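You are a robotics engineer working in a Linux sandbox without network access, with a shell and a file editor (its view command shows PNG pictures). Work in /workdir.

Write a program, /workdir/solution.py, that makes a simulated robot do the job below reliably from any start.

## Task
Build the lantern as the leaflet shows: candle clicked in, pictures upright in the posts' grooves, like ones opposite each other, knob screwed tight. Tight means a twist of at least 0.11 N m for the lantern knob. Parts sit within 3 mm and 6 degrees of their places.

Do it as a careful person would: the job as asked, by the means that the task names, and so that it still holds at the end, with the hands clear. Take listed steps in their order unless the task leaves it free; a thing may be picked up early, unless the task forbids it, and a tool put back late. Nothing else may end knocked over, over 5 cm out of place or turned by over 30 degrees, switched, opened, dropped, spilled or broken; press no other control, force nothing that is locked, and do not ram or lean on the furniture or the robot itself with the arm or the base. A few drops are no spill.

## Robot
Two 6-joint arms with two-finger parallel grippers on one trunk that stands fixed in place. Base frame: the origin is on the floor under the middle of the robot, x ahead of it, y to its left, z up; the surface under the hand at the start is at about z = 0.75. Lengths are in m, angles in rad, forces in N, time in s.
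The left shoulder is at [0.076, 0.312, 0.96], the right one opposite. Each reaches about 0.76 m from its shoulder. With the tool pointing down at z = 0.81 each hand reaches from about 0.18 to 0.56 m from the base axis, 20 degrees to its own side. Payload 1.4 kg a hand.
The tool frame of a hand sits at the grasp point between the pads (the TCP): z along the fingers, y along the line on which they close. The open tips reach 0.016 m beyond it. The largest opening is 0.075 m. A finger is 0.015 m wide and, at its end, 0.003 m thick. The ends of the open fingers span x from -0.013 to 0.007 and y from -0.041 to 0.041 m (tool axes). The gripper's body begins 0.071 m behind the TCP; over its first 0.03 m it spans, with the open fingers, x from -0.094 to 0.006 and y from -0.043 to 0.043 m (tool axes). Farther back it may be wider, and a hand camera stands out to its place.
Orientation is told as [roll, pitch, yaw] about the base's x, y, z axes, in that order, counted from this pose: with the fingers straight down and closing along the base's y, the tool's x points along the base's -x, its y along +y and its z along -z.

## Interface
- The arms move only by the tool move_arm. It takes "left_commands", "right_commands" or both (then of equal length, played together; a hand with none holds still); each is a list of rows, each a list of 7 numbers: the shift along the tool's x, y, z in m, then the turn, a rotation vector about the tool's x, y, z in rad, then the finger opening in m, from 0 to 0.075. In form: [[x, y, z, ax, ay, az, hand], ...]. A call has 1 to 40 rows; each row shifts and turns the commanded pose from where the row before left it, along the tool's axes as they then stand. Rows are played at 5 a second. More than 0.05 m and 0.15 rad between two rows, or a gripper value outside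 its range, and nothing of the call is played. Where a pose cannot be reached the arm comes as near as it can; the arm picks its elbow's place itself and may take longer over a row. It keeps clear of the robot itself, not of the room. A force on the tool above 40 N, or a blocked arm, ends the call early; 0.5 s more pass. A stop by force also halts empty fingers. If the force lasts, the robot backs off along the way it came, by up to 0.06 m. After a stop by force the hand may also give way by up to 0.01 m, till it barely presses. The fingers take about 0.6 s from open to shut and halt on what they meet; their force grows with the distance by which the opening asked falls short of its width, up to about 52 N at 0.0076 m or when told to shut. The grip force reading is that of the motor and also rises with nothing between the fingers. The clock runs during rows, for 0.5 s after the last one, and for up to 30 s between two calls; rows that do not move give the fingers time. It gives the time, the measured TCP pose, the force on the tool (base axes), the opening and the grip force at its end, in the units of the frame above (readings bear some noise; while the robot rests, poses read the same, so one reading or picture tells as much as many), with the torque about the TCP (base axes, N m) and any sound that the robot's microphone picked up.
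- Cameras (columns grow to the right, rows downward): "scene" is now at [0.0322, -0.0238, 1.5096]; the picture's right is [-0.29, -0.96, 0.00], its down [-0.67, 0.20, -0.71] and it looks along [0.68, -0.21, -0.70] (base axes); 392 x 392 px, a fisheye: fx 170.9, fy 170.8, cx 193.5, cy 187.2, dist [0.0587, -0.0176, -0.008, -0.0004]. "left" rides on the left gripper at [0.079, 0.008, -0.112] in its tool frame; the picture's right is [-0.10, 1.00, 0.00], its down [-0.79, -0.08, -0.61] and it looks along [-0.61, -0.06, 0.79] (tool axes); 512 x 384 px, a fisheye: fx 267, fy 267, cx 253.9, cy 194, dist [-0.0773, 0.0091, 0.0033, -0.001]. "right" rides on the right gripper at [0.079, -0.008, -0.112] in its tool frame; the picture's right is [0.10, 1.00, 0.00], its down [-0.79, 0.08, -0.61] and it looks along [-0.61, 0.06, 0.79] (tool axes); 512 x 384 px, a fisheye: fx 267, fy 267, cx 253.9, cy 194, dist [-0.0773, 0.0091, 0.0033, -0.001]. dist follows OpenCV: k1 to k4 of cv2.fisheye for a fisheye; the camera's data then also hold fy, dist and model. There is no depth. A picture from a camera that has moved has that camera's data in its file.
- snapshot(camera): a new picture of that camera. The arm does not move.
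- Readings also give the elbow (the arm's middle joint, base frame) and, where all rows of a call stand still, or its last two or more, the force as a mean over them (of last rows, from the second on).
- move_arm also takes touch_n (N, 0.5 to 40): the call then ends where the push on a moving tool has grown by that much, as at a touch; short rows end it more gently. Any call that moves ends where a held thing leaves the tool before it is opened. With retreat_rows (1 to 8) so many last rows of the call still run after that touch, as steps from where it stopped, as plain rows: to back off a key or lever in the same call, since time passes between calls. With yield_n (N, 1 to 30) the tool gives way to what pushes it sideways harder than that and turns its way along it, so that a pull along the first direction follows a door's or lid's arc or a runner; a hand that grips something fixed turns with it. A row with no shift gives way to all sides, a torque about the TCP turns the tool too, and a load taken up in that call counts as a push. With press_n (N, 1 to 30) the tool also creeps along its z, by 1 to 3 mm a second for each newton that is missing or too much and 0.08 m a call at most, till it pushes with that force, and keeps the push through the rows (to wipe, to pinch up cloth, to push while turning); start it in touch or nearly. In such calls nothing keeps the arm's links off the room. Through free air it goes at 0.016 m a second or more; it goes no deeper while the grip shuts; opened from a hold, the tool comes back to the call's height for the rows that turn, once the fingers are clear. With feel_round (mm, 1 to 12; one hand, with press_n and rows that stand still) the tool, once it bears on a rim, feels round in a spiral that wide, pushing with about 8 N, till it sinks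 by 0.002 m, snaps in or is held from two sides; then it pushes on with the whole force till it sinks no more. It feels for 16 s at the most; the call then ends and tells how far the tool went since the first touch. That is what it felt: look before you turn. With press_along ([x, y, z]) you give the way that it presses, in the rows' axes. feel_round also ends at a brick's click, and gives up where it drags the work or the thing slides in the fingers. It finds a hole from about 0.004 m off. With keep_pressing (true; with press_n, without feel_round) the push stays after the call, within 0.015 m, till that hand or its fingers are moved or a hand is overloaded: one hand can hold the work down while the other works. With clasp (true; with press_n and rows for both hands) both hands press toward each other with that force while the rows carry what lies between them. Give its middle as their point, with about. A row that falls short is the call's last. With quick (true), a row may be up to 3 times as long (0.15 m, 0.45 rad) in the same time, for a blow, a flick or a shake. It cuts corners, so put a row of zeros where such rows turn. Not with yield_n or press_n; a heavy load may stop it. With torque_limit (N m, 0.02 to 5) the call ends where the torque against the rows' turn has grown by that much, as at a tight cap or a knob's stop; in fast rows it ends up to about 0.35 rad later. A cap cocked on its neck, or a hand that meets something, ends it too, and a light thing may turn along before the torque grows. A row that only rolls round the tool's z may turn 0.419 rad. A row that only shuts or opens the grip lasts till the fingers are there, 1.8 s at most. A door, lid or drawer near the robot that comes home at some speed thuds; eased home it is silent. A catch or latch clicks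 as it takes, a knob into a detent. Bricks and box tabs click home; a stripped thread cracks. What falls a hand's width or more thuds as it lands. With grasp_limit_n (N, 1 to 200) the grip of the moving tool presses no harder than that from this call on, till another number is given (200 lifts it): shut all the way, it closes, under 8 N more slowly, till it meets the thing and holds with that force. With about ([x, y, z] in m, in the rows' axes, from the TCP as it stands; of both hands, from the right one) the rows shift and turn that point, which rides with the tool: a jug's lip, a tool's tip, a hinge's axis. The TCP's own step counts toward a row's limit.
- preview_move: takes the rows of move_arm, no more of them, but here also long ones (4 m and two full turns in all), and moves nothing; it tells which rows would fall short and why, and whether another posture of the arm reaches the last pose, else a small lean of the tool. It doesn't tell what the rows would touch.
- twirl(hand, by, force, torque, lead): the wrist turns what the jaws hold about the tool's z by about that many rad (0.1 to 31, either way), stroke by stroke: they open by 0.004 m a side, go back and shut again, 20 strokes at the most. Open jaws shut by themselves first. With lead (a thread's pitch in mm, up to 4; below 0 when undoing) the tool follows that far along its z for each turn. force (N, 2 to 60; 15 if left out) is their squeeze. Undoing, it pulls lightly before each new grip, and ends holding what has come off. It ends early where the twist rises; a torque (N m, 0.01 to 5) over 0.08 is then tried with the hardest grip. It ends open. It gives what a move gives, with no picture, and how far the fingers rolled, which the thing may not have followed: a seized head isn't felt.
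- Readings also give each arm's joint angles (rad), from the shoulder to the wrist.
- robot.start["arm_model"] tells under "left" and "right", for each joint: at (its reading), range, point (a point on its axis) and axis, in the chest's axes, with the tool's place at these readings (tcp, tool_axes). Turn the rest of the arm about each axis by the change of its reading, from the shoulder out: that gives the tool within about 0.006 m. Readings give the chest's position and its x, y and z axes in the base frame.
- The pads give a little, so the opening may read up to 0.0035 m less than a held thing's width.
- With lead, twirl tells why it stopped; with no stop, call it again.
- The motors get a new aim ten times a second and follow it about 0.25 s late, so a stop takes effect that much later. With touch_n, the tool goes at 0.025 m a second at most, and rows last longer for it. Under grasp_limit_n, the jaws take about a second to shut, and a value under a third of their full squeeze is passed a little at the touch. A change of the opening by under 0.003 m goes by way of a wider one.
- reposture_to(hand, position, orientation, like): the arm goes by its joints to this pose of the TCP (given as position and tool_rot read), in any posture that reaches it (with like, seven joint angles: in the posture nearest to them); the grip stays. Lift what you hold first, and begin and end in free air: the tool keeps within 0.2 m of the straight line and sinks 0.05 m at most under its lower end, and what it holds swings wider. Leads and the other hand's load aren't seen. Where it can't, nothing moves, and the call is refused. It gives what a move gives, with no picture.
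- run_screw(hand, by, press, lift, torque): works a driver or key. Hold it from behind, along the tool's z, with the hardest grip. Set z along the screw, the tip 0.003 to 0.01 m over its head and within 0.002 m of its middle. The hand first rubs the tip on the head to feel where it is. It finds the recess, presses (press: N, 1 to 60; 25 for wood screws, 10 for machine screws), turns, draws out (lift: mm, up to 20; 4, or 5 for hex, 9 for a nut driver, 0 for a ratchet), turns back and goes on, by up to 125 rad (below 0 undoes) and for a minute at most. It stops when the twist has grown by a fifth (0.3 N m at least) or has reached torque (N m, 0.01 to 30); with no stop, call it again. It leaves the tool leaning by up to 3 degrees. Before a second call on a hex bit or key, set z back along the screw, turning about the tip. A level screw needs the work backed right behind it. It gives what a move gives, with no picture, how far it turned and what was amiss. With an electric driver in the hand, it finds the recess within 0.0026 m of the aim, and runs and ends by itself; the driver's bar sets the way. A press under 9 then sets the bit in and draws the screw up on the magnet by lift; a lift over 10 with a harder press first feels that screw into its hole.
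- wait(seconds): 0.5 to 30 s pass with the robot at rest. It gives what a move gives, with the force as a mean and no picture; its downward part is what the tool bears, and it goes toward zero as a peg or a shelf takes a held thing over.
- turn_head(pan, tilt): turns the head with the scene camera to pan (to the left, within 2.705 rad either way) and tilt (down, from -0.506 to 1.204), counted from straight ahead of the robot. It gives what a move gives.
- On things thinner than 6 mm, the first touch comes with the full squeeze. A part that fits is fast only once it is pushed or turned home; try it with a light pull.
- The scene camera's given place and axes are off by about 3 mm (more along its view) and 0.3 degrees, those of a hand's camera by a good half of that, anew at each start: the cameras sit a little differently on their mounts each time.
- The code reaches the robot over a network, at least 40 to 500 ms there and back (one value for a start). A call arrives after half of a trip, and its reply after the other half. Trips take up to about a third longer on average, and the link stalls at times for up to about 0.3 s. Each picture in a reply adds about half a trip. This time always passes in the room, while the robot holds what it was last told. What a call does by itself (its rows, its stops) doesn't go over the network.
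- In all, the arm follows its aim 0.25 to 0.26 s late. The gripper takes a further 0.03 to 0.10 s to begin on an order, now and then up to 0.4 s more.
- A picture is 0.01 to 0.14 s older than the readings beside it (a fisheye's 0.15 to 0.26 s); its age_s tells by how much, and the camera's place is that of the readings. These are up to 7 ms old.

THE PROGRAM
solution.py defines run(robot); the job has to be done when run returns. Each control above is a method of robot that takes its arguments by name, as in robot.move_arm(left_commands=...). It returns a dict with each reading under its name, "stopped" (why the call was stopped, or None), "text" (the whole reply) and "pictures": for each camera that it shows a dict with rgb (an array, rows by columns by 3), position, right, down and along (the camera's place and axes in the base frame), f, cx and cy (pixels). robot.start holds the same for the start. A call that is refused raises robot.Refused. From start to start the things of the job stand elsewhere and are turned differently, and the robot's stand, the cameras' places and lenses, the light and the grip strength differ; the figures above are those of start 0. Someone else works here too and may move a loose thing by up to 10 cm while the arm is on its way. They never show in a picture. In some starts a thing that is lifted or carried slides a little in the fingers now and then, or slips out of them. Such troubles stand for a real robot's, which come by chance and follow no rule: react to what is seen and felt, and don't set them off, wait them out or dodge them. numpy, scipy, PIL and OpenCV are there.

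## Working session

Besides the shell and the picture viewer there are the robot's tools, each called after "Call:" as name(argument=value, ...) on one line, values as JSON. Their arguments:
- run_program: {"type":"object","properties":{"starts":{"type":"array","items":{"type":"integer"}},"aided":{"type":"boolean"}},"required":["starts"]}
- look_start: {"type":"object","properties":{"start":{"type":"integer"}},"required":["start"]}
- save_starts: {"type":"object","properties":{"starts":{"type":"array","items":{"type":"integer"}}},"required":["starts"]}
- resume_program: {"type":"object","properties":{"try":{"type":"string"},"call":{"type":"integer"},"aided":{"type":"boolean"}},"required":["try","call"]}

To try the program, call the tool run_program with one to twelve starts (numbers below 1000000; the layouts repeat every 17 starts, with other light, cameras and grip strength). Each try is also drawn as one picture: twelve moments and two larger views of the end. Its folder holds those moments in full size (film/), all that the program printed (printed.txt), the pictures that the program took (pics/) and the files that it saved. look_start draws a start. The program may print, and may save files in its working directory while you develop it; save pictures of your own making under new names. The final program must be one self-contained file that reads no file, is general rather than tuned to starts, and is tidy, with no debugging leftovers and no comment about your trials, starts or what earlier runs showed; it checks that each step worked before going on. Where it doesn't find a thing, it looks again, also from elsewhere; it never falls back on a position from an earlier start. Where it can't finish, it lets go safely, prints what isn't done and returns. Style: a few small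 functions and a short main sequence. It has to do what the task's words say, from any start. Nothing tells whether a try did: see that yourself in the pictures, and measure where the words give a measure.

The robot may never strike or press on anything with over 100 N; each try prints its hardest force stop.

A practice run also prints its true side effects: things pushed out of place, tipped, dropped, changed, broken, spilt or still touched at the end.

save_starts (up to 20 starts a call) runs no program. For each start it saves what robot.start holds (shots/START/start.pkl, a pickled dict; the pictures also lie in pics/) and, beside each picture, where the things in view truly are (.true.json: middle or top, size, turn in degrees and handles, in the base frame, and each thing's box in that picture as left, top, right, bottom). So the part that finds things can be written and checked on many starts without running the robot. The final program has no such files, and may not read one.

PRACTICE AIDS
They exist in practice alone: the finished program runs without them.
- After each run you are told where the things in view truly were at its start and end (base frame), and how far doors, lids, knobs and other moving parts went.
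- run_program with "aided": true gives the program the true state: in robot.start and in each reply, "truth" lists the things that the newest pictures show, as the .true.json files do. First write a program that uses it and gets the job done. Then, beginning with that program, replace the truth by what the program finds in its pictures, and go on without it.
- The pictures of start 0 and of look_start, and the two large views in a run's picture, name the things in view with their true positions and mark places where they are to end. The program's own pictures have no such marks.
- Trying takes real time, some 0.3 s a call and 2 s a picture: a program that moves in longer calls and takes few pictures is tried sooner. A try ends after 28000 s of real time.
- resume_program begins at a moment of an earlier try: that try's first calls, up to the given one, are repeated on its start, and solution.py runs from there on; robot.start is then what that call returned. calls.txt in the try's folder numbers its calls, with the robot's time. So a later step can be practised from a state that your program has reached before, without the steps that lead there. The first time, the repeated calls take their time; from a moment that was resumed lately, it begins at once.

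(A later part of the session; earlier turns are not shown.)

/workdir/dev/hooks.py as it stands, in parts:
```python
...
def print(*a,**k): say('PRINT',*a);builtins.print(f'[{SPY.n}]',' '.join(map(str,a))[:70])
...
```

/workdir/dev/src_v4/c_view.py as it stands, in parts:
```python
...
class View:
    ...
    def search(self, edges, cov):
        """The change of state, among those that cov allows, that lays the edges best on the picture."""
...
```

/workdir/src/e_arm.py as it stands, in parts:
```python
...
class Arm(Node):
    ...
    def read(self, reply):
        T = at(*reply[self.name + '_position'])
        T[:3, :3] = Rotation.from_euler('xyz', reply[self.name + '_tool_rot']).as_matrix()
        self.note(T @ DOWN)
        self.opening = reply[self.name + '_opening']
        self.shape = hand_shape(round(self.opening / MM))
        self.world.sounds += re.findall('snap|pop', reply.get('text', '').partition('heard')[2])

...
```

Call:
run_program(starts=[40,42,43,44,45,47,49,50,51,52,55,58], aided=true)

```text
start 40: the program ran to its end; ended at 2290 s after 1004 calls; force stops 0; side effects: none; picture: runs/028_start40/film.png
truly, at the start (base frame, m): lantern base middle [0.6, -0.096, 0.765], turned -167.0 degrees; lantern post middle [0.402, 0.054, 0.819], turned -93.0 degrees; lantern post middle [0.454, 0.052, 0.819], turned 87.0 degrees; lantern post middle [0.505, 0.049, 0.819], turned -3.0 degrees; lantern post middle [0.557, 0.047, 0.819], turned 177.0 degrees; blossom panel middle [0.406, 0.179, 0.806], turned -93.0 degrees; fish panel middle [0.458, 0.177, 0.806], turned -93.0 degrees; blossom panel middle [0.562, 0.172, 0.806], turned -93.0 degrees; fish panel middle [0.51, 0.174, 0.806], turned -93.0 degrees; top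 frame middle [0.409, -0.303, 0.798], turned -89.0 degrees; large roof middle [0.57, -0.308, 0.772], turned -89.0 degrees; small roof middle [0.573, -0.458, 0.769], turned -89.0 degrees; plastic candle middle [0.405, -0.155, 0.776], turned -17.0 degrees; lantern knob middle [0.386, -0.456, 0.773], turned 26.0 degrees; lantern parts tray middle [0.497, -0.37, 0.755], turned -89.0 degrees; lantern parts rack middle [0.506, 0.134, 0.76], turned -93.0 degrees
truly, at the end (base frame, m): lantern base middle [0.357, -0.057, 0.765], turned 161.0 degrees; lantern post middle [0.415, -0.029, 0.822], turned 160.0 degrees; lantern post middle [0.328, 0.001, 0.822], turned -109.0 degrees; blossom panel middle [0.313, -0.042, 0.822], turned -110.0 degrees; fish panel middle [0.372, -0.014, 0.822], turned -20.0 degrees; top frame middle [0.357, -0.057, 0.917], turned -110.0 degrees; large roof middle [0.357, -0.057, 0.903], turned -110.0 degrees; small roof middle [0.357, -0.057, 0.936], turned -110.0 degrees; lantern knob middle [0.357, -0.057, 0.97], turned 63.0 degrees; red plug middle [0.38, -0.618, 0.756], turned 90.0 degrees; yellow plug middle [0.422, -0.633, 0.756], turned 90.0 degrees; blue plug middle [0.464, -0.603, 0.756], turned 90.0 degrees; lantern parts tray middle [0.497, -0.37, 0.755], turned -89.0 degrees
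truly, parts that move: slide switch slides from 0 (shut) to 14 (open) mm: 0 at the start, 0 to 0 on the way, 0 at the end
[1004] end, real 3626 cpu 184

start 42: the program ran to its end; ended at 1857 s after 988 calls; force stops 0; side effects: none; picture: runs/028_start42/film.png
truly, at the start (base frame, m): lantern base middle [0.445, -0.001, 0.765], turned -85.0 degrees; lantern post middle [0.435, 0.144, 0.819], turned -93.0 degrees; lantern post middle [0.487, 0.142, 0.819], turned 87.0 degrees; lantern post middle [0.539, 0.139, 0.819], turned -3.0 degrees; lantern post middle [0.59, 0.137, 0.819], turned 177.0 degrees; blossom panel middle [0.439, 0.269, 0.806], turned -93.0 degrees; fish panel middle [0.491, 0.267, 0.806], turned -93.0 degrees; blossom panel middle [0.595, 0.262, 0.806], turned -93.0 degrees; fish panel middle [0.543, 0.264, 0.806], turned -93.0 degrees; top frame middle [0.441, -0.185, 0.798], turned -92.0 degrees; large roof middle [0.602, -0.197, 0.772], turned -92.0 degrees; small roof middle [0.598, -0.347, 0.769], turned -92.0 degrees; plastic candle middle [0.597, 0.05, 0.776], turned 145.0 degrees; lantern knob middle [0.477, -0.37, 0.773], turned -148.0 degrees; lantern parts tray middle [0.526, -0.255, 0.755], turned -92.0 degrees; lantern parts rack middle [0.538, 0.224, 0.76], turned -93.0 degrees
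truly, at the end (base frame, m): lantern base middle [0.411, 0.012, 0.765], turned -81.0 degrees; lantern post middle [0.449, 0.064, 0.822], turned -172.0 degrees; lantern post middle [0.359, 0.05, 0.822], turned -81.0 degrees; blossom panel middle [0.366, 0.005, 0.822], turned -81.0 degrees; fish panel middle [0.405, 0.057, 0.822], turned 9.0 degrees; top frame middle [0.411, 0.012, 0.917], turned -81.0 degrees; large roof middle [0.411, 0.012, 0.903], turned -82.0 degrees; small roof middle [0.411, 0.012, 0.936], turned -82.0 degrees; lantern knob middle [0.411, 0.012, 0.97], turned -75.0 degrees; red plug middle [0.43, -0.518, 0.756], turned 90.0 degrees; yellow plug middle [0.472, -0.533, 0.756], turned 90.0 degrees; blue plug middle [0.514, -0.503, 0.756], turned 90.0 degrees
[988] end, real 3203 cpu 145

start 43: the program ran to its end; ended at 1511 s after 806 calls; force stops 0; side effects: none; picture: runs/028_start43/film.png
truly, at the start (base frame, m): lantern base middle [0.561, -0.014, 0.765], turned 38.0 degrees; lantern post middle [0.395, 0.135, 0.819], turned -90.0 degrees; lantern post middle [0.447, 0.135, 0.819], turned 90.0 degrees; lantern post middle [0.499, 0.135, 0.819], turned 0.0 degrees; lantern post middle [0.551, 0.135, 0.819], turned -180.0 degrees; blossom panel middle [0.393, 0.26, 0.806], turned -90.0 degrees; fish panel middle [0.445, 0.26, 0.806], turned -90.0 degrees; blossom panel middle [0.549, 0.26, 0.806], turned -90.0 degrees; fish panel middle [0.497, 0.26, 0.806], turned -90.0 degrees; top frame middle [0.37, 0.01, 0.794], turned -30.0 degrees; large roof middle [0.574, -0.22, 0.772], turned -90.0 degrees; small roof middle [0.574, -0.37, 0.769], turned -90.0 degrees; plastic candle middle [0.311, 0.248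, 0.776], turned -149.0 degrees; lantern knob middle [0.373, -0.169, 0.773], turned 128.0 degrees; red plug middle [0.38, -0.518, 0.756], turned 90.0 degrees; lantern parts rack middle [0.495, 0.22, 0.76], turned -90.0 degrees
truly, at the end (base frame, m): lantern base middle [0.36, 0.002, 0.765], turned 89.0 degrees; lantern post middle [0.407, 0.047, 0.822], turned 178.0 degrees; lantern post middle [0.313, -0.043, 0.822], turned 0.0 degrees; lantern post middle [0.315, 0.049, 0.822], turned -91.0 degrees; blossom panel middle [0.361, 0.048, 0.822], turned -2.0 degrees; fish panel middle [0.314, 0.003, 0.822], turned -92.0 degrees; top frame middle [0.36, 0.002, 0.917], turned -91.0 degrees; large roof middle [0.36, 0.002, 0.903], turned -1.0 degrees; small roof middle [0.36, 0.002, 0.936], turned -1.0 degrees; lantern knob middle [0.36, 0.002, 0.97], turned -157.0 degrees; red plug middle [0.38, -0.518, 0.756], turned 90.0 degrees; yellow plug middle [0.422, -0.533, 0.756], turned 90.0 degrees; blue plug middle [0.464, -0.503, 0.756], turned 90.0 degrees
truly, parts that move: slide switch slides from 0 (shut) to 14 (open) mm: 0 at the start, 0 to 0 on the way, 0 at the end
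[529] the large roof is not where it was
[806] end, real 2525 cpu 150

start 44: the program ran to its end; ended at 1394 s after 758 calls; force stops 0; side effects: nl knob is still touched; picture: runs/028_start44/film.png
truly, at the start (base frame, m): lantern base middle [0.601, -0.004, 0.765], turned 78.0 degrees; lantern post middle [0.41, 0.149, 0.819], turned -88.0 degrees; lantern post middle [0.462, 0.151, 0.819], turned 92.0 degrees; lantern post middle [0.514, 0.153, 0.819], turned 2.0 degrees; lantern post middle [0.566, 0.155, 0.819], turned -178.0 degrees; blossom panel middle [0.403, 0.274, 0.806], turned -88.0 degrees; fish panel middle [0.455, 0.276, 0.806], turned -88.0 degrees; blossom panel middle [0.559, 0.28, 0.806], turned -88.0 degrees; fish panel middle [0.507, 0.278, 0.806], turned -88.0 degrees; top frame middle [0.397, -0.223, 0.798], turned 92.0 degrees; large roof middle [0.564, -0.197, 0.772], turned -86.0 degrees; small roof middle [0.574, -0.347, 0.769], turned -86.0 degrees; plastic candle middle [0.324, 0.239, 0.776], turned 25.0 degrees; lantern knob middle [0.47, 0.025, 0.769], turned -30.0 degrees; lantern parts rack middle [0.506, 0.238, 0.76], turned -88.0 degrees; lantern parts tray middle [0.494, -0.262, 0.755], turned -86.0 degrees
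truly, at the end (base frame, m): lantern base middle [0.368, 0.015, 0.765], turned 0.0 degrees; lantern post middle [0.322, 0.061, 0.822], turned -90.0 degrees; lantern post middle [0.414, -0.031, 0.822], turned 90.0 degrees; lantern post middle [0.322, -0.031, 0.822], turned 0.0 degrees; blossom panel middle [0.322, 0.016, 0.822], turned -90.0 degrees; fish panel middle [0.369, -0.031, 0.822], turned 0.0 degrees; top frame middle [0.369, 0.015, 0.917], turned 180.0 degrees; large roof middle [0.369, 0.015, 0.903], turned -1.0 degrees; small roof middle [0.369, 0.015, 0.936], turned -90.0 degrees; lantern knob middle [0.364, 0.016, 0.993], turned 40.0 degrees; lantern parts tray middle [0.494, -0.262, 0.755], turned -86.0 degrees; lantern parts rack middle [0.506, 0.238, 0.76], turned -88.0 degrees
truly, parts that move: slide switch slides from 0 (shut) to 14 (open) mm: 0 at the start, 0 to 0 on the way, 0 at the end
[735] the left arm was stopped: out of reach
[743] the left arm was stopped: out of reach
[748] the left arm was stopped: out of reach
[753] the left arm was stopped: out of reach
[758] the left arm was stopped: out of reach
<run_path>.Failed: the knob is not in its place
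[758] end, real 2040 cpu 156

start 45: the program ran to its end; ended at 1605 s after 794 calls; force stops 0; side effects: none; picture: runs/028_start45/film.png
truly, at the start (base frame, m): lantern base middle [0.548, 0.008, 0.765], turned -70.0 degrees; lantern post middle [0.404, 0.146, 0.819], turned -91.0 degrees; lantern post middle [0.456, 0.145, 0.819], turned 89.0 degrees; lantern post middle [0.508, 0.144, 0.819], turned -1.0 degrees; lantern post middle [0.56, 0.143, 0.819], turned 179.0 degrees; blossom panel middle [0.405, 0.271, 0.806], turned -91.0 degrees; fish panel middle [0.457, 0.27, 0.806], turned -91.0 degrees; blossom panel middle [0.561, 0.268, 0.806], turned -91.0 degrees; fish panel middle [0.509, 0.269, 0.806], turned -91.0 degrees; top frame middle [0.39, -0.207, 0.798], turned -82.0 degrees; large roof middle [0.55, -0.193, 0.772], turned -82.0 degrees; small roof middle [0.531, -0.344, 0.769], turned -153.0 degrees; plastic candle middle [0.37, 0.244, 0.782], turned -76.0 degrees; lantern knob middle [0.38, -0.405, 0.773], turned -28.0 degrees; lantern parts tray middle [0.485, -0.262, 0.755], turned -82.0 degrees; lantern parts rack middle [0.506, 0.229, 0.76], turned -91.0 degrees
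truly, at the end (base frame, m): lantern base middle [0.364, 0.008, 0.765], turned -95.0 degrees; lantern post middle [0.322, 0.058, 0.822], turned -95.0 degrees; lantern post middle [0.313, -0.034, 0.822], turned -5.0 degrees; lantern post middle [0.414, 0.049, 0.822], turned 174.0 degrees; blossom panel middle [0.368, 0.054, 0.822], turned -6.0 degrees; fish panel middle [0.318, 0.012, 0.822], turned -96.0 degrees; top frame middle [0.364, 0.008, 0.917], turned -6.0 degrees; large roof middle [0.364, 0.008, 0.903], turned -5.0 degrees; small roof middle [0.364, 0.008, 0.936], turned -95.0 degrees; lantern knob middle [0.364, 0.008, 0.97], turned 67.0 degrees; red plug middle [0.38, -0.518, 0.756], turned 90.0 degrees; yellow plug middle [0.422, -0.533, 0.756], turned 90.0 degrees; blue plug middle [0.464, -0.503, 0.756], turned 90.0 degrees
[794] end, real 2694 cpu 144

start 47: the program ran to its end; ended at 1562 s after 824 calls; force stops 0; side effects: none; picture: runs/028_start47/film.png
truly, at the start (base frame, m): lantern base middle [0.403, -0.046, 0.765], turned 116.0 degrees; lantern post middle [0.354, 0.087, 0.819], turned -89.0 degrees; lantern post middle [0.406, 0.089, 0.819], turned 91.0 degrees; lantern post middle [0.458, 0.09, 0.819], turned 1.0 degrees; lantern post middle [0.51, 0.091, 0.819], turned -178.0 degrees; blossom panel middle [0.349, 0.212, 0.806], turned -89.0 degrees; fish panel middle [0.401, 0.214, 0.806], turned -89.0 degrees; blossom panel middle [0.505, 0.216, 0.806], turned -89.0 degrees; fish panel middle [0.453, 0.215, 0.806], turned -89.0 degrees; top frame middle [0.343, -0.274, 0.798], turned -83.0 degrees; large roof middle [0.504, -0.262, 0.772], turned -83.0 degrees; small roof middle [0.522, -0.411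, 0.769], turned -83.0 degrees; plastic candle middle [0.559, -0.018, 0.776], turned -64.0 degrees; lantern knob middle [0.367, -0.17, 0.769], turned 17.0 degrees; lantern parts tray middle [0.438, -0.331, 0.755], turned -83.0 degrees; lantern parts rack middle [0.452, 0.175, 0.76], turned -89.0 degrees
truly, at the end (base frame, m): lantern base middle [0.318, -0.027, 0.765], turned 76.0 degrees; lantern post middle [0.285, 0.029, 0.822], turned -105.0 degrees; lantern post middle [0.262, -0.06, 0.822], turned -14.0 degrees; lantern post middle [0.374, 0.006, 0.822], turned 165.0 degrees; blossom panel middle [0.33, 0.017, 0.822], turned -15.0 degrees; fish panel middle [0.274, -0.015, 0.822], turned -105.0 degrees; top frame middle [0.318, -0.027, 0.917], turned -15.0 degrees; large roof middle [0.319, -0.027, 0.903], turned -15.0 degrees; small roof middle [0.318, -0.027, 0.936], turned -15.0 degrees; lantern knob middle [0.318, -0.027, 0.97], turned -8.0 degrees; red plug middle [0.33, -0.568, 0.756], turned 90.0 degrees; yellow plug middle [0.372, -0.583, 0.756], turned 90.0 degrees; blue plug middle [0.414, -0.553, 0.756], turned 90.0 degrees; lantern parts tray middle [0.438, -0.331, 0.755], turned -83.0 degrees
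truly, parts that move: slide switch slides from 0 (shut) to 14 (open) mm: 0 at the start, 0 to 0 on the way, 0 at the end
[526] the right arm was stopped: stopped in row 11 (right hand): the held th
[824] end, real 2689 cpu 163

start 49: the program ran to its end; ended at 1201 s after 706 calls; force stops 0; side effects: nl panel3 is still touched; picture: runs/028_start49/film.png
truly, at the start (base frame, m): lantern base middle [0.418, -0.123, 0.765], turned -93.0 degrees; lantern post middle [0.295, 0.035, 0.819], turned -90.0 degrees; lantern post middle [0.347, 0.035, 0.819], turned 90.0 degrees; lantern post middle [0.399, 0.035, 0.819], turned 0.0 degrees; lantern post middle [0.451, 0.035, 0.819], turned -180.0 degrees; blossom panel middle [0.293, 0.16, 0.806], turned -90.0 degrees; fish panel middle [0.345, 0.16, 0.806], turned -90.0 degrees; blossom panel middle [0.449, 0.16, 0.806], turned -90.0 degrees; fish panel middle [0.397, 0.16, 0.806], turned -90.0 degrees; top frame middle [0.32, -0.318, 0.798], turned -89.0 degrees; large roof middle [0.481, -0.323, 0.772], turned -89.0 degrees; small roof middle [0.435, -0.476, 0.769], turned 9.0 degrees; plastic candle middle [0.496, 0.177, 0.782], turned 71.0 degrees; lantern knob middle [0.22, -0.296, 0.769], turned 53.0 degrees; lantern parts rack middle [0.395, 0.12, 0.76], turned -90.0 degrees; lantern parts tray middle [0.408, -0.384, 0.755], turned -89.0 degrees
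truly, at the end (base frame, m): lantern base middle [0.281, -0.089, 0.765], turned -20.0 degrees; lantern post middle [0.254, -0.029, 0.823], turned -20.0 degrees; lantern post middle [0.221, -0.117, 0.823], turned -20.0 degrees; lantern post middle [0.309, -0.149, 0.822], turned 70.0 degrees; lantern post middle [0.34, -0.061, 0.823], turned 160.0 degrees; blossom panel middle [0.296, -0.045, 0.822], turned -21.0 degrees; fish panel middle [0.324, -0.104, 0.822], turned -110.0 degrees; blossom panel middle [0.266, -0.133, 0.822], turned -20.0 degrees; fish panel middle [0.236, -0.073, 0.906], turned -110.0 degrees; top frame middle [0.32, -0.318, 0.798], turned -89.0 degrees; large roof middle [0.481, -0.323, 0.772], turned -89.0 degrees; small roof middle [0.435, -0.476, 0.769], turned 9.0 degrees; plastic candle middle [0.281, -0.089, 0.798], turned 4.0 degrees; lantern knob middle [0.22, -0.296, 0.769], turned 53.0 degrees; lantern parts rack middle [0.395, 0.12, 0.76], turned -90.0 degrees; lantern parts tray middle [0.408, -0.384, 0.755], turned -89.0 degrees
truly, parts that move: slide switch slides from 0 (shut) to 14 (open) mm: 0 at the start, 0 to 0 on the way, 0 at the end
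RuntimeError: slow
[706] end, real 1909 cpu 158

start 50: the program ran to its end; ended at 1727 s after 878 calls; force stops 0; side effects: none; picture: runs/028_start50/film.png
truly, at the start (base frame, m): lantern base middle [0.507, -0.09, 0.765], turned -81.0 degrees; lantern post middle [0.329, 0.049, 0.819], turned -87.0 degrees; lantern post middle [0.381, 0.052, 0.819], turned 93.0 degrees; lantern post middle [0.433, 0.055, 0.819], turned 3.0 degrees; lantern post middle [0.485, 0.057, 0.819], turned -177.0 degrees; blossom panel middle [0.321, 0.174, 0.806], turned -87.0 degrees; fish panel middle [0.373, 0.176, 0.806], turned -87.0 degrees; blossom panel middle [0.477, 0.182, 0.806], turned -87.0 degrees; fish panel middle [0.425, 0.179, 0.806], turned -87.0 degrees; top frame middle [0.347, -0.339, 0.798], turned -85.0 degrees; large roof middle [0.507, -0.292, 0.772], turned -87.0 degrees; small roof middle [0.514, -0.441, 0.769], turned -87.0 degrees; plastic candle middle [0.552, 0.068, 0.782], turned 154.0 degrees; lantern knob middle [0.421, -0.45, 0.773], turned 20.0 degrees; lantern parts rack middle [0.425, 0.139, 0.76], turned -87.0 degrees; lantern parts tray middle [0.436, -0.355, 0.755], turned -87.0 degrees
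truly, at the end (base frame, m): lantern base middle [0.313, -0.072, 0.765], turned -11.0 degrees; lantern post middle [0.276, -0.018, 0.822], turned -102.0 degrees; lantern post middle [0.259, -0.109, 0.822], turned -10.0 degrees; lantern post middle [0.366, -0.035, 0.822], turned 168.0 degrees; blossom panel middle [0.267, -0.064, 0.822], turned -101.0 degrees; fish panel middle [0.321, -0.027, 0.822], turned -11.0 degrees; top frame middle [0.312, -0.072, 0.917], turned -11.0 degrees; large roof middle [0.312, -0.072, 0.903], turned -11.0 degrees; small roof middle [0.312, -0.072, 0.936], turned -11.0 degrees; lantern knob middle [0.312, -0.072, 0.97], turned 154.0 degrees; red plug middle [0.33, -0.618, 0.756], turned 90.0 degrees; yellow plug middle [0.372, -0.633, 0.756], turned 90.0 degrees; blue plug middle [0.414, -0.603, 0.756], turned 90.0 degrees; lantern parts tray middle [0.436, -0.355, 0.755], turned -87.0 degrees
truly, parts that move: slide switch slides from 0 (shut) to 14 (open) mm: 0 at the start, 0 to 0 on the way, 0 at the end
[878] end, real 2994 cpu 175

start 51: the program ran to its end; ended at 1448 s after 754 calls; force stops 0; side effects: none; picture: runs/028_start51/film.png
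truly, at the start (base frame, m): lantern base middle [0.566, -0.003, 0.765], turned 171.0 degrees; lantern post middle [0.445, 0.135, 0.819], turned -90.0 degrees; lantern post middle [0.497, 0.135, 0.819], turned 90.0 degrees; lantern post middle [0.549, 0.135, 0.819], turned 0.0 degrees; lantern post middle [0.601, 0.135, 0.819], turned -180.0 degrees; blossom panel middle [0.443, 0.26, 0.806], turned -90.0 degrees; fish panel middle [0.495, 0.26, 0.806], turned -90.0 degrees; blossom panel middle [0.599, 0.26, 0.806], turned -90.0 degrees; fish panel middle [0.547, 0.26, 0.806], turned -90.0 degrees; top frame middle [0.439, -0.24, 0.798], turned -3.0 degrees; large roof middle [0.611, -0.202, 0.772], turned -94.0 degrees; small roof middle [0.57, -0.335, 0.769], turned -93.0 degrees; plastic candle middle [0.365, 0.174, 0.776], turned -104.0 degrees; lantern knob middle [0.476, -0.388, 0.773], turned 86.0 degrees; lantern parts rack middle [0.545, 0.22, 0.76], turned -90.0 degrees; lantern parts tray middle [0.533, -0.257, 0.755], turned -94.0 degrees
truly, at the end (base frame, m): lantern base middle [0.407, 0.005, 0.765], turned -171.0 degrees; lantern post middle [0.445, 0.057, 0.822], turned -171.0 degrees; lantern post middle [0.368, -0.048, 0.822], turned 9.0 degrees; lantern post middle [0.354, 0.043, 0.822], turned -81.0 degrees; blossom panel middle [0.361, -0.002, 0.822], turned -82.0 degrees; fish panel middle [0.4, 0.05, 0.822], turned 8.0 degrees; top frame middle [0.406, 0.005, 0.917], turned 9.0 degrees; large roof middle [0.406, 0.005, 0.903], turned -83.0 degrees; small roof middle [0.406, 0.004, 0.936], turned -81.0 degrees; lantern knob middle [0.406, 0.005, 0.97], turned -178.0 degrees; red plug middle [0.43, -0.518, 0.756], turned 90.0 degrees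; yellow plug middle [0.472, -0.533, 0.756], turned 90.0 degrees; blue plug middle [0.514, -0.503, 0.756], turned 90.0 degrees
[570] the knob is not where it was
[754] end, real 2417 cpu 130

start 52: the program ran to its end; ended at 1559 s after 807 calls; force stops 0; side effects: none; picture: runs/028_start52/film.png
truly, at the start (base frame, m): lantern base middle [0.355, -0.03, 0.765], turned 79.0 degrees; lantern post middle [0.308, 0.148, 0.819], turned -91.0 degrees; lantern post middle [0.36, 0.147, 0.819], turned 89.0 degrees; lantern post middle [0.412, 0.146, 0.819], turned -1.0 degrees; lantern post middle [0.464, 0.145, 0.819], turned 179.0 degrees; blossom panel middle [0.308, 0.273, 0.806], turned -91.0 degrees; fish panel middle [0.36, 0.272, 0.806], turned -91.0 degrees; blossom panel middle [0.464, 0.27, 0.806], turned -91.0 degrees; fish panel middle [0.412, 0.271, 0.806], turned -91.0 degrees; top frame middle [0.318, -0.254, 0.798], turned -167.0 degrees; large roof middle [0.474, -0.22, 0.772], turned -90.0 degrees; small roof middle [0.474, -0.37, 0.769], turned -90.0 degrees; plastic candle middle [0.231, 0.179, 0.776], turned -180.0 degrees; lantern knob middle [0.262, -0.362, 0.773], turned -116.0 degrees; lantern parts rack middle [0.409, 0.231, 0.76], turned -91.0 degrees; lantern parts tray middle [0.4, -0.28, 0.755], turned -90.0 degrees
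truly, at the end (base frame, m): lantern base middle [0.315, 0.033, 0.765], turned 87.0 degrees; lantern post middle [0.272, 0.081, 0.822], turned -93.0 degrees; lantern post middle [0.267, -0.011, 0.822], turned -3.0 degrees; lantern post middle [0.364, 0.076, 0.822], turned 176.0 degrees; blossom panel middle [0.318, 0.078, 0.822], turned -4.0 degrees; fish panel middle [0.27, 0.035, 0.822], turned -94.0 degrees; top frame middle [0.315, 0.033, 0.917], turned -93.0 degrees; large roof middle [0.316, 0.033, 0.903], turned -3.0 degrees; small roof middle [0.316, 0.033, 0.936], turned -4.0 degrees; lantern knob middle [0.315, 0.033, 0.97], turned 50.0 degrees; red plug middle [0.28, -0.518, 0.756], turned 90.0 degrees; yellow plug middle [0.322, -0.533, 0.756], turned 90.0 degrees; blue plug middle [0.364, -0.503, 0.756], turned 90.0 degrees; circuit board middle [0.49, -0.73, 0.783], turned -90.0 degrees; lantern parts tray middle [0.4, -0.28, 0.755], turned -90.0 degrees
[807] end, real 2861 cpu 154

start 55: the program ran to its end; ended at 1158 s after 712 calls; force stops 0; side effects: nl top is still touched; picture: runs/028_start55/film.png
truly, at the start (base frame, m): lantern base middle [0.448, -0.022, 0.765], turned -85.0 degrees; lantern post middle [0.317, 0.141, 0.819], turned -83.0 degrees; lantern post middle [0.368, 0.147, 0.819], turned 97.0 degrees; lantern post middle [0.42, 0.153, 0.819], turned 7.0 degrees; lantern post middle [0.472, 0.159, 0.819], turned -173.0 degrees; blossom panel middle [0.3, 0.265, 0.806], turned -83.0 degrees; fish panel middle [0.352, 0.271, 0.806], turned -83.0 degrees; blossom panel middle [0.455, 0.283, 0.806], turned -83.0 degrees; fish panel middle [0.403, 0.277, 0.806], turned -83.0 degrees; top frame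 middle [0.318, -0.198, 0.798], turned -91.0 degrees; large roof middle [0.479, -0.209, 0.772], turned -91.0 degrees; small roof middle [0.424, -0.361, 0.769], turned 79.0 degrees; plastic candle middle [0.334, -0.061, 0.776], turned 29.0 degrees; lantern knob middle [0.227, -0.064, 0.769], turned 10.0 degrees; lantern parts tray middle [0.404, -0.268, 0.755], turned -91.0 degrees; lantern parts rack middle [0.406, 0.237, 0.76], turned -83.0 degrees
truly, at the end (base frame, m): lantern base middle [0.45, 0.041, 0.765], turned -80.0 degrees; lantern post middle [0.397, 0.079, 0.823], turned -80.0 degrees; lantern post middle [0.413, -0.012, 0.823], turned 10.0 degrees; lantern post middle [0.487, 0.095, 0.823], turned -170.0 degrees; blossom panel middle [0.442, 0.087, 0.822], turned 10.0 degrees; fish panel middle [0.405, 0.034, 0.822], turned -79.0 degrees; fish panel middle [0.495, 0.05, 0.822], turned -80.0 degrees; top frame middle [0.451, 0.041, 0.924], turned -170.0 degrees; large roof middle [0.479, -0.209, 0.772], turned -91.0 degrees; small roof middle [0.424, -0.361, 0.769], turned 79.0 degrees; lantern parts rack middle [0.406, 0.237, 0.76], turned -83.0 degrees; lantern leaflet middle [0.715, -0.032, 0.883], turned -84.0 degrees; lantern parts tray middle [0.404, -0.268, 0.755], turned -91.0 degrees
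RuntimeError: slow
[712] end, real 1905 cpu 135

start 58: the program ran to its end; ended at 166 s after 69 calls; force stops 0; side effects: none; picture: runs/028_start58/film.png
truly, at the start (base frame, m): lantern base middle [0.337, -0.053, 0.765], turned -95.0 degrees; lantern post middle [0.345, 0.085, 0.819], turned -90.0 degrees; lantern post middle [0.397, 0.085, 0.819], turned 90.0 degrees; lantern post middle [0.449, 0.085, 0.819], turned 0.0 degrees; lantern post middle [0.501, 0.085, 0.819], turned -180.0 degrees; blossom panel middle [0.343, 0.21, 0.806], turned -90.0 degrees; fish panel middle [0.395, 0.21, 0.806], turned -90.0 degrees; blossom panel middle [0.499, 0.21, 0.806], turned -90.0 degrees; fish panel middle [0.447, 0.21, 0.806], turned -90.0 degrees; top frame middle [0.363, -0.262, 0.798], turned -90.0 degrees; large roof middle [0.515, -0.09, 0.768], turned -164.0 degrees; small roof middle [0.524, -0.42, 0.769], turned -90.0 degrees; plastic candle middle [0.288, 0.067, 0.779], turned -101.0 degrees; lantern knob middle [0.724, -0.375, 0.769], turned 138.0 degrees; lantern parts rack middle [0.445, 0.17, 0.76], turned -90.0 degrees; lantern parts tray middle [0.45, -0.33, 0.755], turned -90.0 degrees
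truly, at the end (base frame, m): lantern base middle [0.337, -0.053, 0.765], turned -95.0 degrees; lantern post middle [0.345, 0.085, 0.819], turned -90.0 degrees; lantern post middle [0.397, 0.085, 0.819], turned 90.0 degrees; lantern post middle [0.449, 0.085, 0.819], turned 0.0 degrees; lantern post middle [0.501, 0.085, 0.819], turned 180.0 degrees; blossom panel middle [0.343, 0.21, 0.806], turned -90.0 degrees; fish panel middle [0.395, 0.21, 0.806], turned -90.0 degrees; blossom panel middle [0.499, 0.21, 0.806], turned -90.0 degrees; fish panel middle [0.447, 0.21, 0.806], turned -90.0 degrees; top frame middle [0.363, -0.262, 0.798], turned -90.0 degrees; large roof middle [0.515, -0.09, 0.768], turned -164.0 degrees; small roof middle [0.524, -0.42, 0.769], turned -90.0 degrees; plastic candle middle [0.398, 0.512, 0.776], turned 61.0 degrees; lantern knob middle [0.724, -0.375, 0.769], turned 138.0 degrees; lantern parts tray middle [0.45, -0.33, 0.755], turned -90.0 degrees; lantern leaflet middle [0.775, -0.045, 0.883], turned -87.0 degrees
<run_path>.Failed: there is no room for the large roof
[69] end, real 206 cpu 23
```

```bash
cd /workdir; for s in 40 42 43 45 47 50 51 52; do echo == $s; grep -E "stroke|LADDER|SOUND" runs/028_start$s/log.txt | awk '/stroke/{f=1} f' | sed 's/np.float64//g' | python3 -c "
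import sys,re
L=sys.stdin.read().split('\n');out=[]
for l in L:
    m=re.search(r'stroke (\w+) \((.*?), (.*?)\) h (\S+) .*?\[\((.*?)\), \((.*?)\)',l)
    if m: out.append(f\"{m[1][0]}{m[2]},{m[3]} h{m[4]} k{m[5].split(', ')[3][:-2]} f{m[6].split(', ')[3][:-2]}\")
    elif 'LADDER' in l: m=re.search(r'LADDER (\S+) \[\((.*?)\), \((.*?)\)',l);out.append(f\"\nL{m[1]} k{m[2].split(', ')[3]} f{m[3].split(', ')[3]}\")
    elif l: out.append(l[-30:])
n=[i for i,o in enumerate(out) if o[0]=='T' or 'L' in o];print(len(out),' | '.join(out[max(0,(n or [len(out)])[0]-3):]))
"; done
```

```text
== 40
28 F-0.01,0.05 h1.5 k166 f-91 | F-0.03,0.07 h1.2 k16 f-91 | F-0.05,0.34 h0.9 k-134 f-91 | T-0.01,-0.01 h0.5 k119 f-92 | T0.04,0.0 h0.7 k119 f-92 | 
L0.2 k118.0 f-92.0 | T0.0,0.05 h0 k118 f-92 | 
L0.25 k117.0 f-92.0 | T0.01,0.02 h0 k117 f-92 | 
L0.3 k113.0 f-92.0 | T-0.05,-0.02 h0 k113 f-92 | 
L0.4 k106.0 f-92.0 | F-0.01,0.86 h0 k106 f-92 | 
L0.55 k82.0 f-94.0 | F0.01,0.85 h0 k82 f-94 | 
Lend k63.0 f-110.0
== 42
18 F-0.01,0.1 h2.4 k20 f-81 | F-0.01,0.12 h2.1 k-99 f-81 | F-0.02,0.05 h1.8 k142 f-81 | T0.01,0.02 h1.5 k24 f-81 | T-0.05,-0.04 h1.4 k-65 f-81
== 43
17 F0.02,0.02 h2.2 k-108 f-90 | F-0.04,0.06 h1.4 k102 f-91 | F0.01,0.22 h0.9 k-47 f-91 | T-0.01,-0.05 h0.6 k-156 f-91 | T0.0,-0.03 h0.6 k-156 f-91
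== 45
17 F0.04,0.08 h1.8 k123 f-2 | F0.03,0.08 h1.3 k-26 f-1 | F0.03,0.36 h0.9 k-176 f-1 | T0.0,-0.04 h0.7 k68 f-6 | T0.03,0.07 h1.4 k68 f-6
== 47
27 F-0.02,0.08 h2.6 k-145 f-10 | F-0.03,0.1 h2.3 k66 f-10 | F-0.02,0.05 h2.0 k-83 f-10 | T-0.01,-0.02 h1.5 k127 f-10 | T0.01,0.03 h1.1 k37 f-11 | 
L0.2 k30.0 f-11.0 | T0.0,0.07 h0 k30 f-11 | 
L0.25 k28.0 f-11.0 | F-0.01,0.79 h0 k28 f-11 | 
L0.3 k4.0 f-12.0 | T0.03,0.08 h0 k4 f-12 | 
L0.4 k3.0 f-12.0 | F-0.01,0.75 h0 k3 f-12 | 
L0.55 k-4.0 f-14.0 | F-0.01,0.62 h0 k-4 f-14 | 
Lend k-8.0 f-15.0
== 50
16 F0.02,0.12 h2.2 k-27 f-11 | F0.04,0.07 h1.8 k-177 f-10 | F0.06,0.05 h1.3 k34 f-11 | T-0.02,-0.05 h0.7 k-116 f-11 | T0.0,-0.04 h0.5 k155 f-11
== 51
19 F0.03,0.09 h1.8 k-153 f9 | F0.0,0.11 h1.5 k68 f10 | F0.01,0.35 h1.1 k-71 f9 | T0.01,0.02 h0.9 k-177 f9 | T0.0,-0.07 h0.9 k-178 f9
== 52
22 F0.0,0.06 h2.3 k-107 f-91 | F0.02,0.08 h1.8 k104 f-91 | F0.01,0.13 h1.7 k-45 f-91 | T0.0,-0.07 h0.9 k166 f-91 | F0.0,0.36 h1.0 k161 f-91 | T0.0,-0.05 h0.9 k64 f-92 | F-0.03,0.29 h0.6 k64 f-92 | F-0.04,0.25 h0.7 k59 f-92 | F0.03,0.32 h0.9 k55 f-93 | T0.01,-0.07 h0.8 k50 f-93 | T-0.02,-0.03 h0.7 k50 f-93
```

```bash
cd /workdir; awk '/STEP screw_knob/{f=1} f' runs/028_start44/log.txt | sed 's/np.float64//g' | cut -c1-260 | grep -v "^  File\|^    \|~~" | head -34; echo; grep -v "^  File\|^    \|~~" runs/028_start58/log.txt | cut -c1-200 | tail -32
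```

```text
[721 1337s] STEP screw_knob
[721 1337s] TAKE knob [0.386, 0.663, 0.752]
[724 1345s] look 250 left kno0.99
[726 1347s] look 251 left kno0.98
[730 1352s] look 252 left kno0.94 kno0.94
[730 1352s] took knob left 0.0261 tilt 30
[733 1358s] look 253 right lar1.07 sma0.83 pos0.95
[733 1358s] watch 0.314
[734 1367s]    STOP move_arm None left hand out of reach, approached as far as the arm can: row 36 (row 36: the arm would meet the other arm; short by 0.013 m and 0.0 rad) 
[735 1368s] PRINT the left arm was stopped: out of reach
[738 1370s] look 254 right lar0.94 sma0.80 pos0.93 kno1.03 kno1.02
[738 1370s] watch 0.31
[741 1375s] look 255 left lar1.07 sma0.83 kno0.95 kno0.96
[742 1377s]    STOP move_arm None left hand out of reach, approached as far as the arm can: row 1 (row 1: the arm would meet the other arm; short by 0.009 m and 0.0 rad) 
[743 1378s] PRINT the left arm was stopped: out of reach
[746 1381s] look 256 right lar0.97 sma0.73 pos0.88 kno1.01 kno1.02
[746 1381s] watch 0.309
[747 1382s]    STOP move_arm None left hand out of reach, approached as far as the arm can: row 1 (row 1: the arm would meet the other arm; short by 0.007 m and 0.017 rad) 
[748 1383s] PRINT the left arm was stopped: out of reach
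[751 1386s] look 257 right lar0.88 sma0.72 pos0.85 kno0.99 kno0.98
[751 1386s] watch 0.31
[752 1388s]    STOP move_arm None left hand out of reach, approached as far as the arm can: row 1 (row 1: the arm would meet the other arm; short by 0.01 m and 0.017 rad) 
[753 1388s] PRINT the left arm was stopped: out of reach
[756 1391s] look 258 right lar0.98 sma0.72 pos0.90 kno1.04 kno1.01
[756 1391s] watch 0.309
[757 1393s]    STOP move_arm None left hand out of reach, approached as far as the arm can: row 1 (row 1: the arm would meet the other arm; short by 0.012 m and 0.017 rad) 
[758 1394s] PRINT the left arm was stopped: out of reach
[758 1394s] Traceback (most recent call last):
<run_path>.Failed: the knob is not in its place

[758 1394s] PRINT end, real 2040 cpu 156

[8 19s] spot small roof True [0.524, -0.415, 0.752] True
[8 19s] spot knob True [0.712, -0.364, 0.752] True
[8 19s] spot candle True [0.289, 0.071, 0.752] True
[8 19s] locate base True
[11 34s] look 1 right bas0.96 lar0.98 can0.77
[15 46s] look 2 left bas0.82 rac0.58 pos0.94 pos0.98 pos0.92 pos0.94 blo0.73 can0.71
[15 46s] locate rack True
[20 61s] look 3 left bas0.99 lar1.01 rac0.74 pos0.96 pos0.98 pos0.90 pos0.84 fis0.83 fis0.81 blo0.66 can0.46
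[23 67s] look 4 left bas0.87 rac0.62 pos0.86 pos0.93 pos0.94 pos0.91 fis0.40! fis0.93 blo0.76 blo0.71 can0.72
[26 74s] look 5 left bas0.95 lar1.10 rac0.71 pos0.92 pos0.85 pos0.88 blo0.61
[29 79s] look 6 left bas0.89 lar1.07 rac0.74 pos0.92 pos0.98 pos0.90 pos0.87 fis0.73 fis0.83 blo0.47 blo0.60 can0.61
[32 85s] look 7 left bas0.95 lar1.01 rac0.63 pos0.74 pos0.93 pos0.85 pos0.91 fis0.80 fis0.85 blo0.56 blo0.63 can0.68
[35 89s] look 8 left bas1.02 lar1.02 rac0.77 pos0.81 pos0.88 pos0.86 pos0.97 fis0.81 fis0.85 blo0.83 blo0.70
[38 92s] look 9 left bas1.15 lar1.02 rac0.68 pos0.87 pos0.90 pos0.90 fis0.86 blo0.62
[41 100s] look 10 left bas0.85 lar1.05 rac0.65 pos0.91 pos0.97 pos0.95 pos0.90 fis0.46 fis0.76 blo0.16! blo0.71 can0.69
[41 100s] rack 10 [-90, 90, 0, 180] ['blos', 'fish', 'fish', 'blos']
[41 100s] locate top frame True
[44 109s] look 11 right bas0.93 lar0.98 top0.84 sma0.99 pos1.04 pos0.95 can0.62
[44 109s] locate knob True
[47 114s] look 12 right kno1.05
[47 114s] STEP place_base
[47 114s] TAKE candle [0.29, 0.07, 0.754]
[50 126s] look 13 left bas1.01 lar0.92 rac0.78 pos0.98 pos1.00 blo0.00! can0.57
[52 128s] look 14 left bas1.04 lar0.95 top0.90 rac0.80 pos0.99 pos1.01 can0.56
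[58 137s] look 15 left bas1.00 lar0.95 top0.91 rac0.80 pos1.09 pos1.03 can0.56 can0.56
[58 137s] took candle left 0.0324 tilt 14
[62 156s] look 16 left can0.69 can0.67
[69 166s] look 17 left can0.60
[69 166s] Traceback (most recent call last):
<run_path>.Failed: there is no room for the large roof

[69 166s] PRINT end, real 206 cpu 23
```

```bash
cd /workdir; awk '/TAKE top frame/{f=1} f' runs/028_start55/log.txt | grep -v " look \|^  File\|^    \|~~" | cut -c1-130 | head -50; awk '/TAKE top frame/{f=1} f' runs/028_start55/log.txt | grep " look " | sed -n '4,9p' | cut -c1-150;  tac runs/028_start49/log.txt | sed '/TAKE fish/q' | tac | grep "START\|HOME\|mouths\|PRINT\|watch\|took" | grep -B1 "START\|HOME\|PRINT\|took\|watch" | grep -v "^--" | cut -c1-110 | head -60
```

```text
[420 756s] TAKE top frame [0.326, -0.196, 0.755]
[429 771s] took top frame right 0.0136 tilt 34
[432 778s] watch 0.313
[449 803s] aligned [ 0.92 -1.03 -0.06 -0.17 -0.37 -0.11]
[451 807s]   pressed 1 [ 0.35  4.49 13.18  0.79 -0.01 -0.33] [1.2, 1.5, 4.3]
[456 815s]   pressed 1 [-0.9   7.73 13.39  1.69  0.45 -0.56] [3.0, 3.7, 6.5]
[461 823s]   pressed 1 [-0.95  8.71 12.94  1.91  0.35 -0.52] [2.4, 3.6, 5.3]
[461 823s]   START top frame 0 False [-0.95  8.71 12.94  1.91  0.35 -0.52] 
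[468 827s] aligned [ 0.65  0.2  -0.15 -0.17 -0.12 -0.29]
[470 831s]   pressed 1 [ 1.55  3.04 13.55  0.73  0.08 -0.02] [-0.7, 0.1, 3.2]
[475 839s]   pressed 1 [ 1.29  7.45 14.46  1.63  0.11 -0.51] [1.9, 3.0, 6.3]
[480 847s]   pressed 1 [-3.56  9.39 13.46  1.94  1.06 -0.43] [1.7, 0.3, 6.1]
[480 847s]   START top frame 1 False [-3.56  9.39 13.46  1.94  1.06 -0.43] 
[490 856s] aligned [ 0.88  0.91 -0.41 -0.06 -0.05 -0.86]
[492 861s]   pressed 1 [ 0.35  8.81 13.05  1.48  0.2  -1.25] [0.0, -0.1, 4.7]
[497 868s]   pressed 1 [-1.95  9.49 13.24  1.88  0.37 -0.45] [0.4, 1.4, 5.3]
[502 876s]   pressed 1 [-0.08  7.14 12.82  1.64  0.29 -0.51] [2.2, 1.7, 5.1]
[502 876s]   START top frame 2 False [-0.08  7.14 12.82  1.64  0.29 -0.51] 
[507 882s] watch 0.312
[509 882s] SLID top frame [ 0.24 -0.04 -0.46  0.62  4.65 -0.3 ]
[515 891s] aligned [0.25 0.43 0.93 0.46 0.21 0.17]
[517 895s]   pressed 1 [ 0.18  8.39 13.71  1.8   0.37 -0.28] [0.7, 1.6, 4.3]
[522 903s]   pressed 1 [-0.46  7.96 13.64  1.9   0.41 -0.64] [1.7, 2.8, 3.9]
[527 911s]   pressed 1 [ 0.24  8.94 13.27  1.96  0.23 -0.68] [2.4, 3.1, 4.3]
[527 911s]   START top frame 3 False [ 0.24  8.94 13.27  1.96  0.23 -0.68] 
[542 928s] aligned [ 0.88 -0.96  0.8   0.28 -0.03  0.21]
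[544 932s]   pressed 1 [-3.33  6.62 13.49  1.83  1.11 -0.17] [1.9, 2.3, 4.7]
[549 940s]   pressed 1 [-0.14  8.74 12.78  1.63  0.46 -0.64] [1.8, 2.0, 7.3]
[554 948s]   pressed 1 [-1.68  8.64 13.09  1.75  0.54 -0.57] [1.1, 1.7, 5.4]
[554 948s]   START top frame 4 False [-1.68  8.64 13.09  1.75  0.54 -0.57] 
[558 950s] SLID top frame [ 0.03 -0.04 -0.15 -0.03  4.18  0.04]
[569 962s] aligned [ 0.46 -1.34  0.54 -0.03  0.2   0.2 ]
[571 967s]   pressed 1 [ 0.66  7.33 13.51  1.73  0.49 -0.3 ] [2.1, 3.4, 6.9]
[576 975s]   pressed 1 [-0.35  6.27 13.38  1.85  0.4  -0.52] [0.8, 1.9, 5.4]
[581 983s]   pressed 1 [ 0.76  7.16 13.    1.84  0.23 -0.79] [0.8, 1.1, 4.7]
[581 983s]   START top frame 5 False [ 0.76  7.16 13.    1.84  0.23 -0.79] 
[588 987s] aligned [ 0.52 -1.07  0.63 -0.36  0.   -0.63]
[590 991s]   pressed 1 [-1.35  6.04 13.17  1.13  0.1  -0.24] [0.9, 0.0, 5.1]
[593 996s]   pressed 1 [ 1.75  3.55 11.47  0.61 -0.07 -0.25] [2.4, 4.3, 6.7]
[598 1003s]   pressed 1 [ 1.63  3.23 11.08  0.42 -0.21 -0.35] [1.4, 2.3, 4.9]
[598 1003s]   START top frame 6 False [ 1.63  3.23 11.08  0.42 -0.21 -0.35] 
[603 1011s] watch 0.284
[605 1011s] SLID top frame [-0.35 -0.03  0.78  0.14  4.33 -0.01]
[617 1025s] aligned [-2.23  0.65 -0.14 -0.02 -0.06  3.19]
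[619 1030s]   pressed 1 [-0.66  7.07 14.54  1.61  0.14  2.67] [2.2, 1.0, 5.2]
[624 1037s]   pressed 1 [ 1.15  5.4  14.83  1.19  0.04 -0.57] [1.5, 1.6, 5.3]
[629 1045s]   pressed 1 [-0.81  4.86 14.8   1.29  0.25 -0.48] [1.1, 1.2, 4.7]
[629 1045s]   START top frame 7 False [-0.81  4.86 14.8   1.29  0.25 -0.48] 
[636 1050s] aligned [ 0.86 -0.41  1.02 -0.05 -0.34  0.15]
[638 1054s]   pressed 1 [ 0.33  9.3  15.58  1.93  0.15 -0.74] [1.2, 1.6, 4.9]
[432 778s] look 144 left bas0.76 pos0.81 pos0.80 pos0.85 pos0.88 fis0.93 fis0.93 blo0.83 blo0.96 kno1.18
[436 789s] look 145 left bas0.75 top0.83 top0.83 pos0.79 pos0.65 pos0.83 fis0.86 blo0.87 kno1.15
[437 789s] look 146 right lar1.19 top0.95 top0.95 rac0.78
[442 797s] look 147 left bas0.74 top0.83 top0.83 pos0.80 pos0.63 pos0.86 fis0.85 blo0.89 kno1.15
[443 797s] look 148 right lar1.21 top0.96 top0.96 rac0.74
[445 800s] look 149 left bas0.74 top0.83 top0.83 pos0.81 pos0.63 pos0.87 fis0.85 blo0.94 kno1.16
[484 821s] took fish panel left 0.002 tilt 25
[487 826s] watch 0.313
[502 854s]   mouths [47.99 -2.08 10.84] [-49.84   0.48  13.2 ]
[502 854s]   START fish panel 0 False [ 2.65  3.02 83.85  0.37 -1.18  0.87] 
[517 877s]   mouths [47.69 -1.94 11.84] [-49.49   0.29  13.99]
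[517 877s]   START fish panel 1 False [ 1.76  2.29 82.9  -0.01 -1.16  1.25] 
[531 900s]   mouths [48.38 -3.1   7.86] [-49.59   0.3    9.05]
[531 900s]   START fish panel 2 False [ 1.5   3.31 87.27 -0.17 -0.49  1.36] 
[537 917s] watch 0.34
[555 944s]   mouths [47.05 -2.25 12.28] [-48.92   0.24  14.38]
[555 944s]   START fish panel 3 False [ 1.38  2.41 82.42  0.46 -1.68  0.58] 
[570 967s]   mouths [45.93 -1.56  9.89] [-49.38   0.12  11.11]
[570 967s]   START fish panel 4 False [ 2.39  1.62 85.25  0.36 -1.35  0.49] 
[589 997s]   mouths [49.67 -1.88 13.85] [-50.73  -2.1   15.72]
[589 997s]   START fish panel 5 False [ 4.11  2.18 80.86  0.09 -1.56  0.07] 
[604 1020s]   mouths [48.07 -3.37 13.79] [-48.63   0.26  13.59]
[604 1020s]   START fish panel 6 False [ 2.12  3.43 82.13  0.17 -0.46  0.61] 
[609 1034s] watch 0.309
[623 1056s]   mouths [48.17 -2.49 13.76] [-49.92   0.45  14.41]
[623 1056s]   START fish panel 7 False [ 2.37  2.75 81.6   0.28 -1.1   0.7 ] 
[635 1077s]   mouths [48.57 -3.01 14.  ] [-44.32   0.75  12.72]
[635 1077s]   START fish panel 8 False [ 1.64  3.51 82.17  0.48 -0.05  0.32] 
[647 1098s]   mouths [48.22 -2.02 12.42] [-49.2    0.4   10.79]
[647 1098s]   START fish panel 9 False [ 1.14  1.94 83.9  -0.05  0.2   0.79] 
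[661 1122s]   mouths [47.92 -2.64 13.17] [-50.36   0.33  12.63]
[661 1122s]   START fish panel 10 False [ 2.    2.73 82.58 -0.   -0.46  0.58] 
[666 1134s] watch 0.371
[677 1152s]   mouths [48.01 -0.59 10.88] [-49.12   0.04  12.04]
[677 1152s]   START fish panel 11 False [ 2.41  0.78 84.15 -0.33 -1.28  0.45] 
[692 1176s]   mouths [46.52 -1.9  13.44] [-49.33  -0.18  13.16]
[692 1176s]   START fish panel 12 False [ 1.46  2.12 82.33  0.22 -0.32  0.41] 
[703 1188s]   mouths [ 34.08 -17.56 -14.8 ] [-57.5    2.68 -16.25]
    if missing(self.check_hold(part, watched=True), self.base.family()):
    views = [self.look(arm) for arm in (self.other(part.parent), part.parent)[not watched:]]
[706 1201s] PRINT end, real 1909 cpu 158
```

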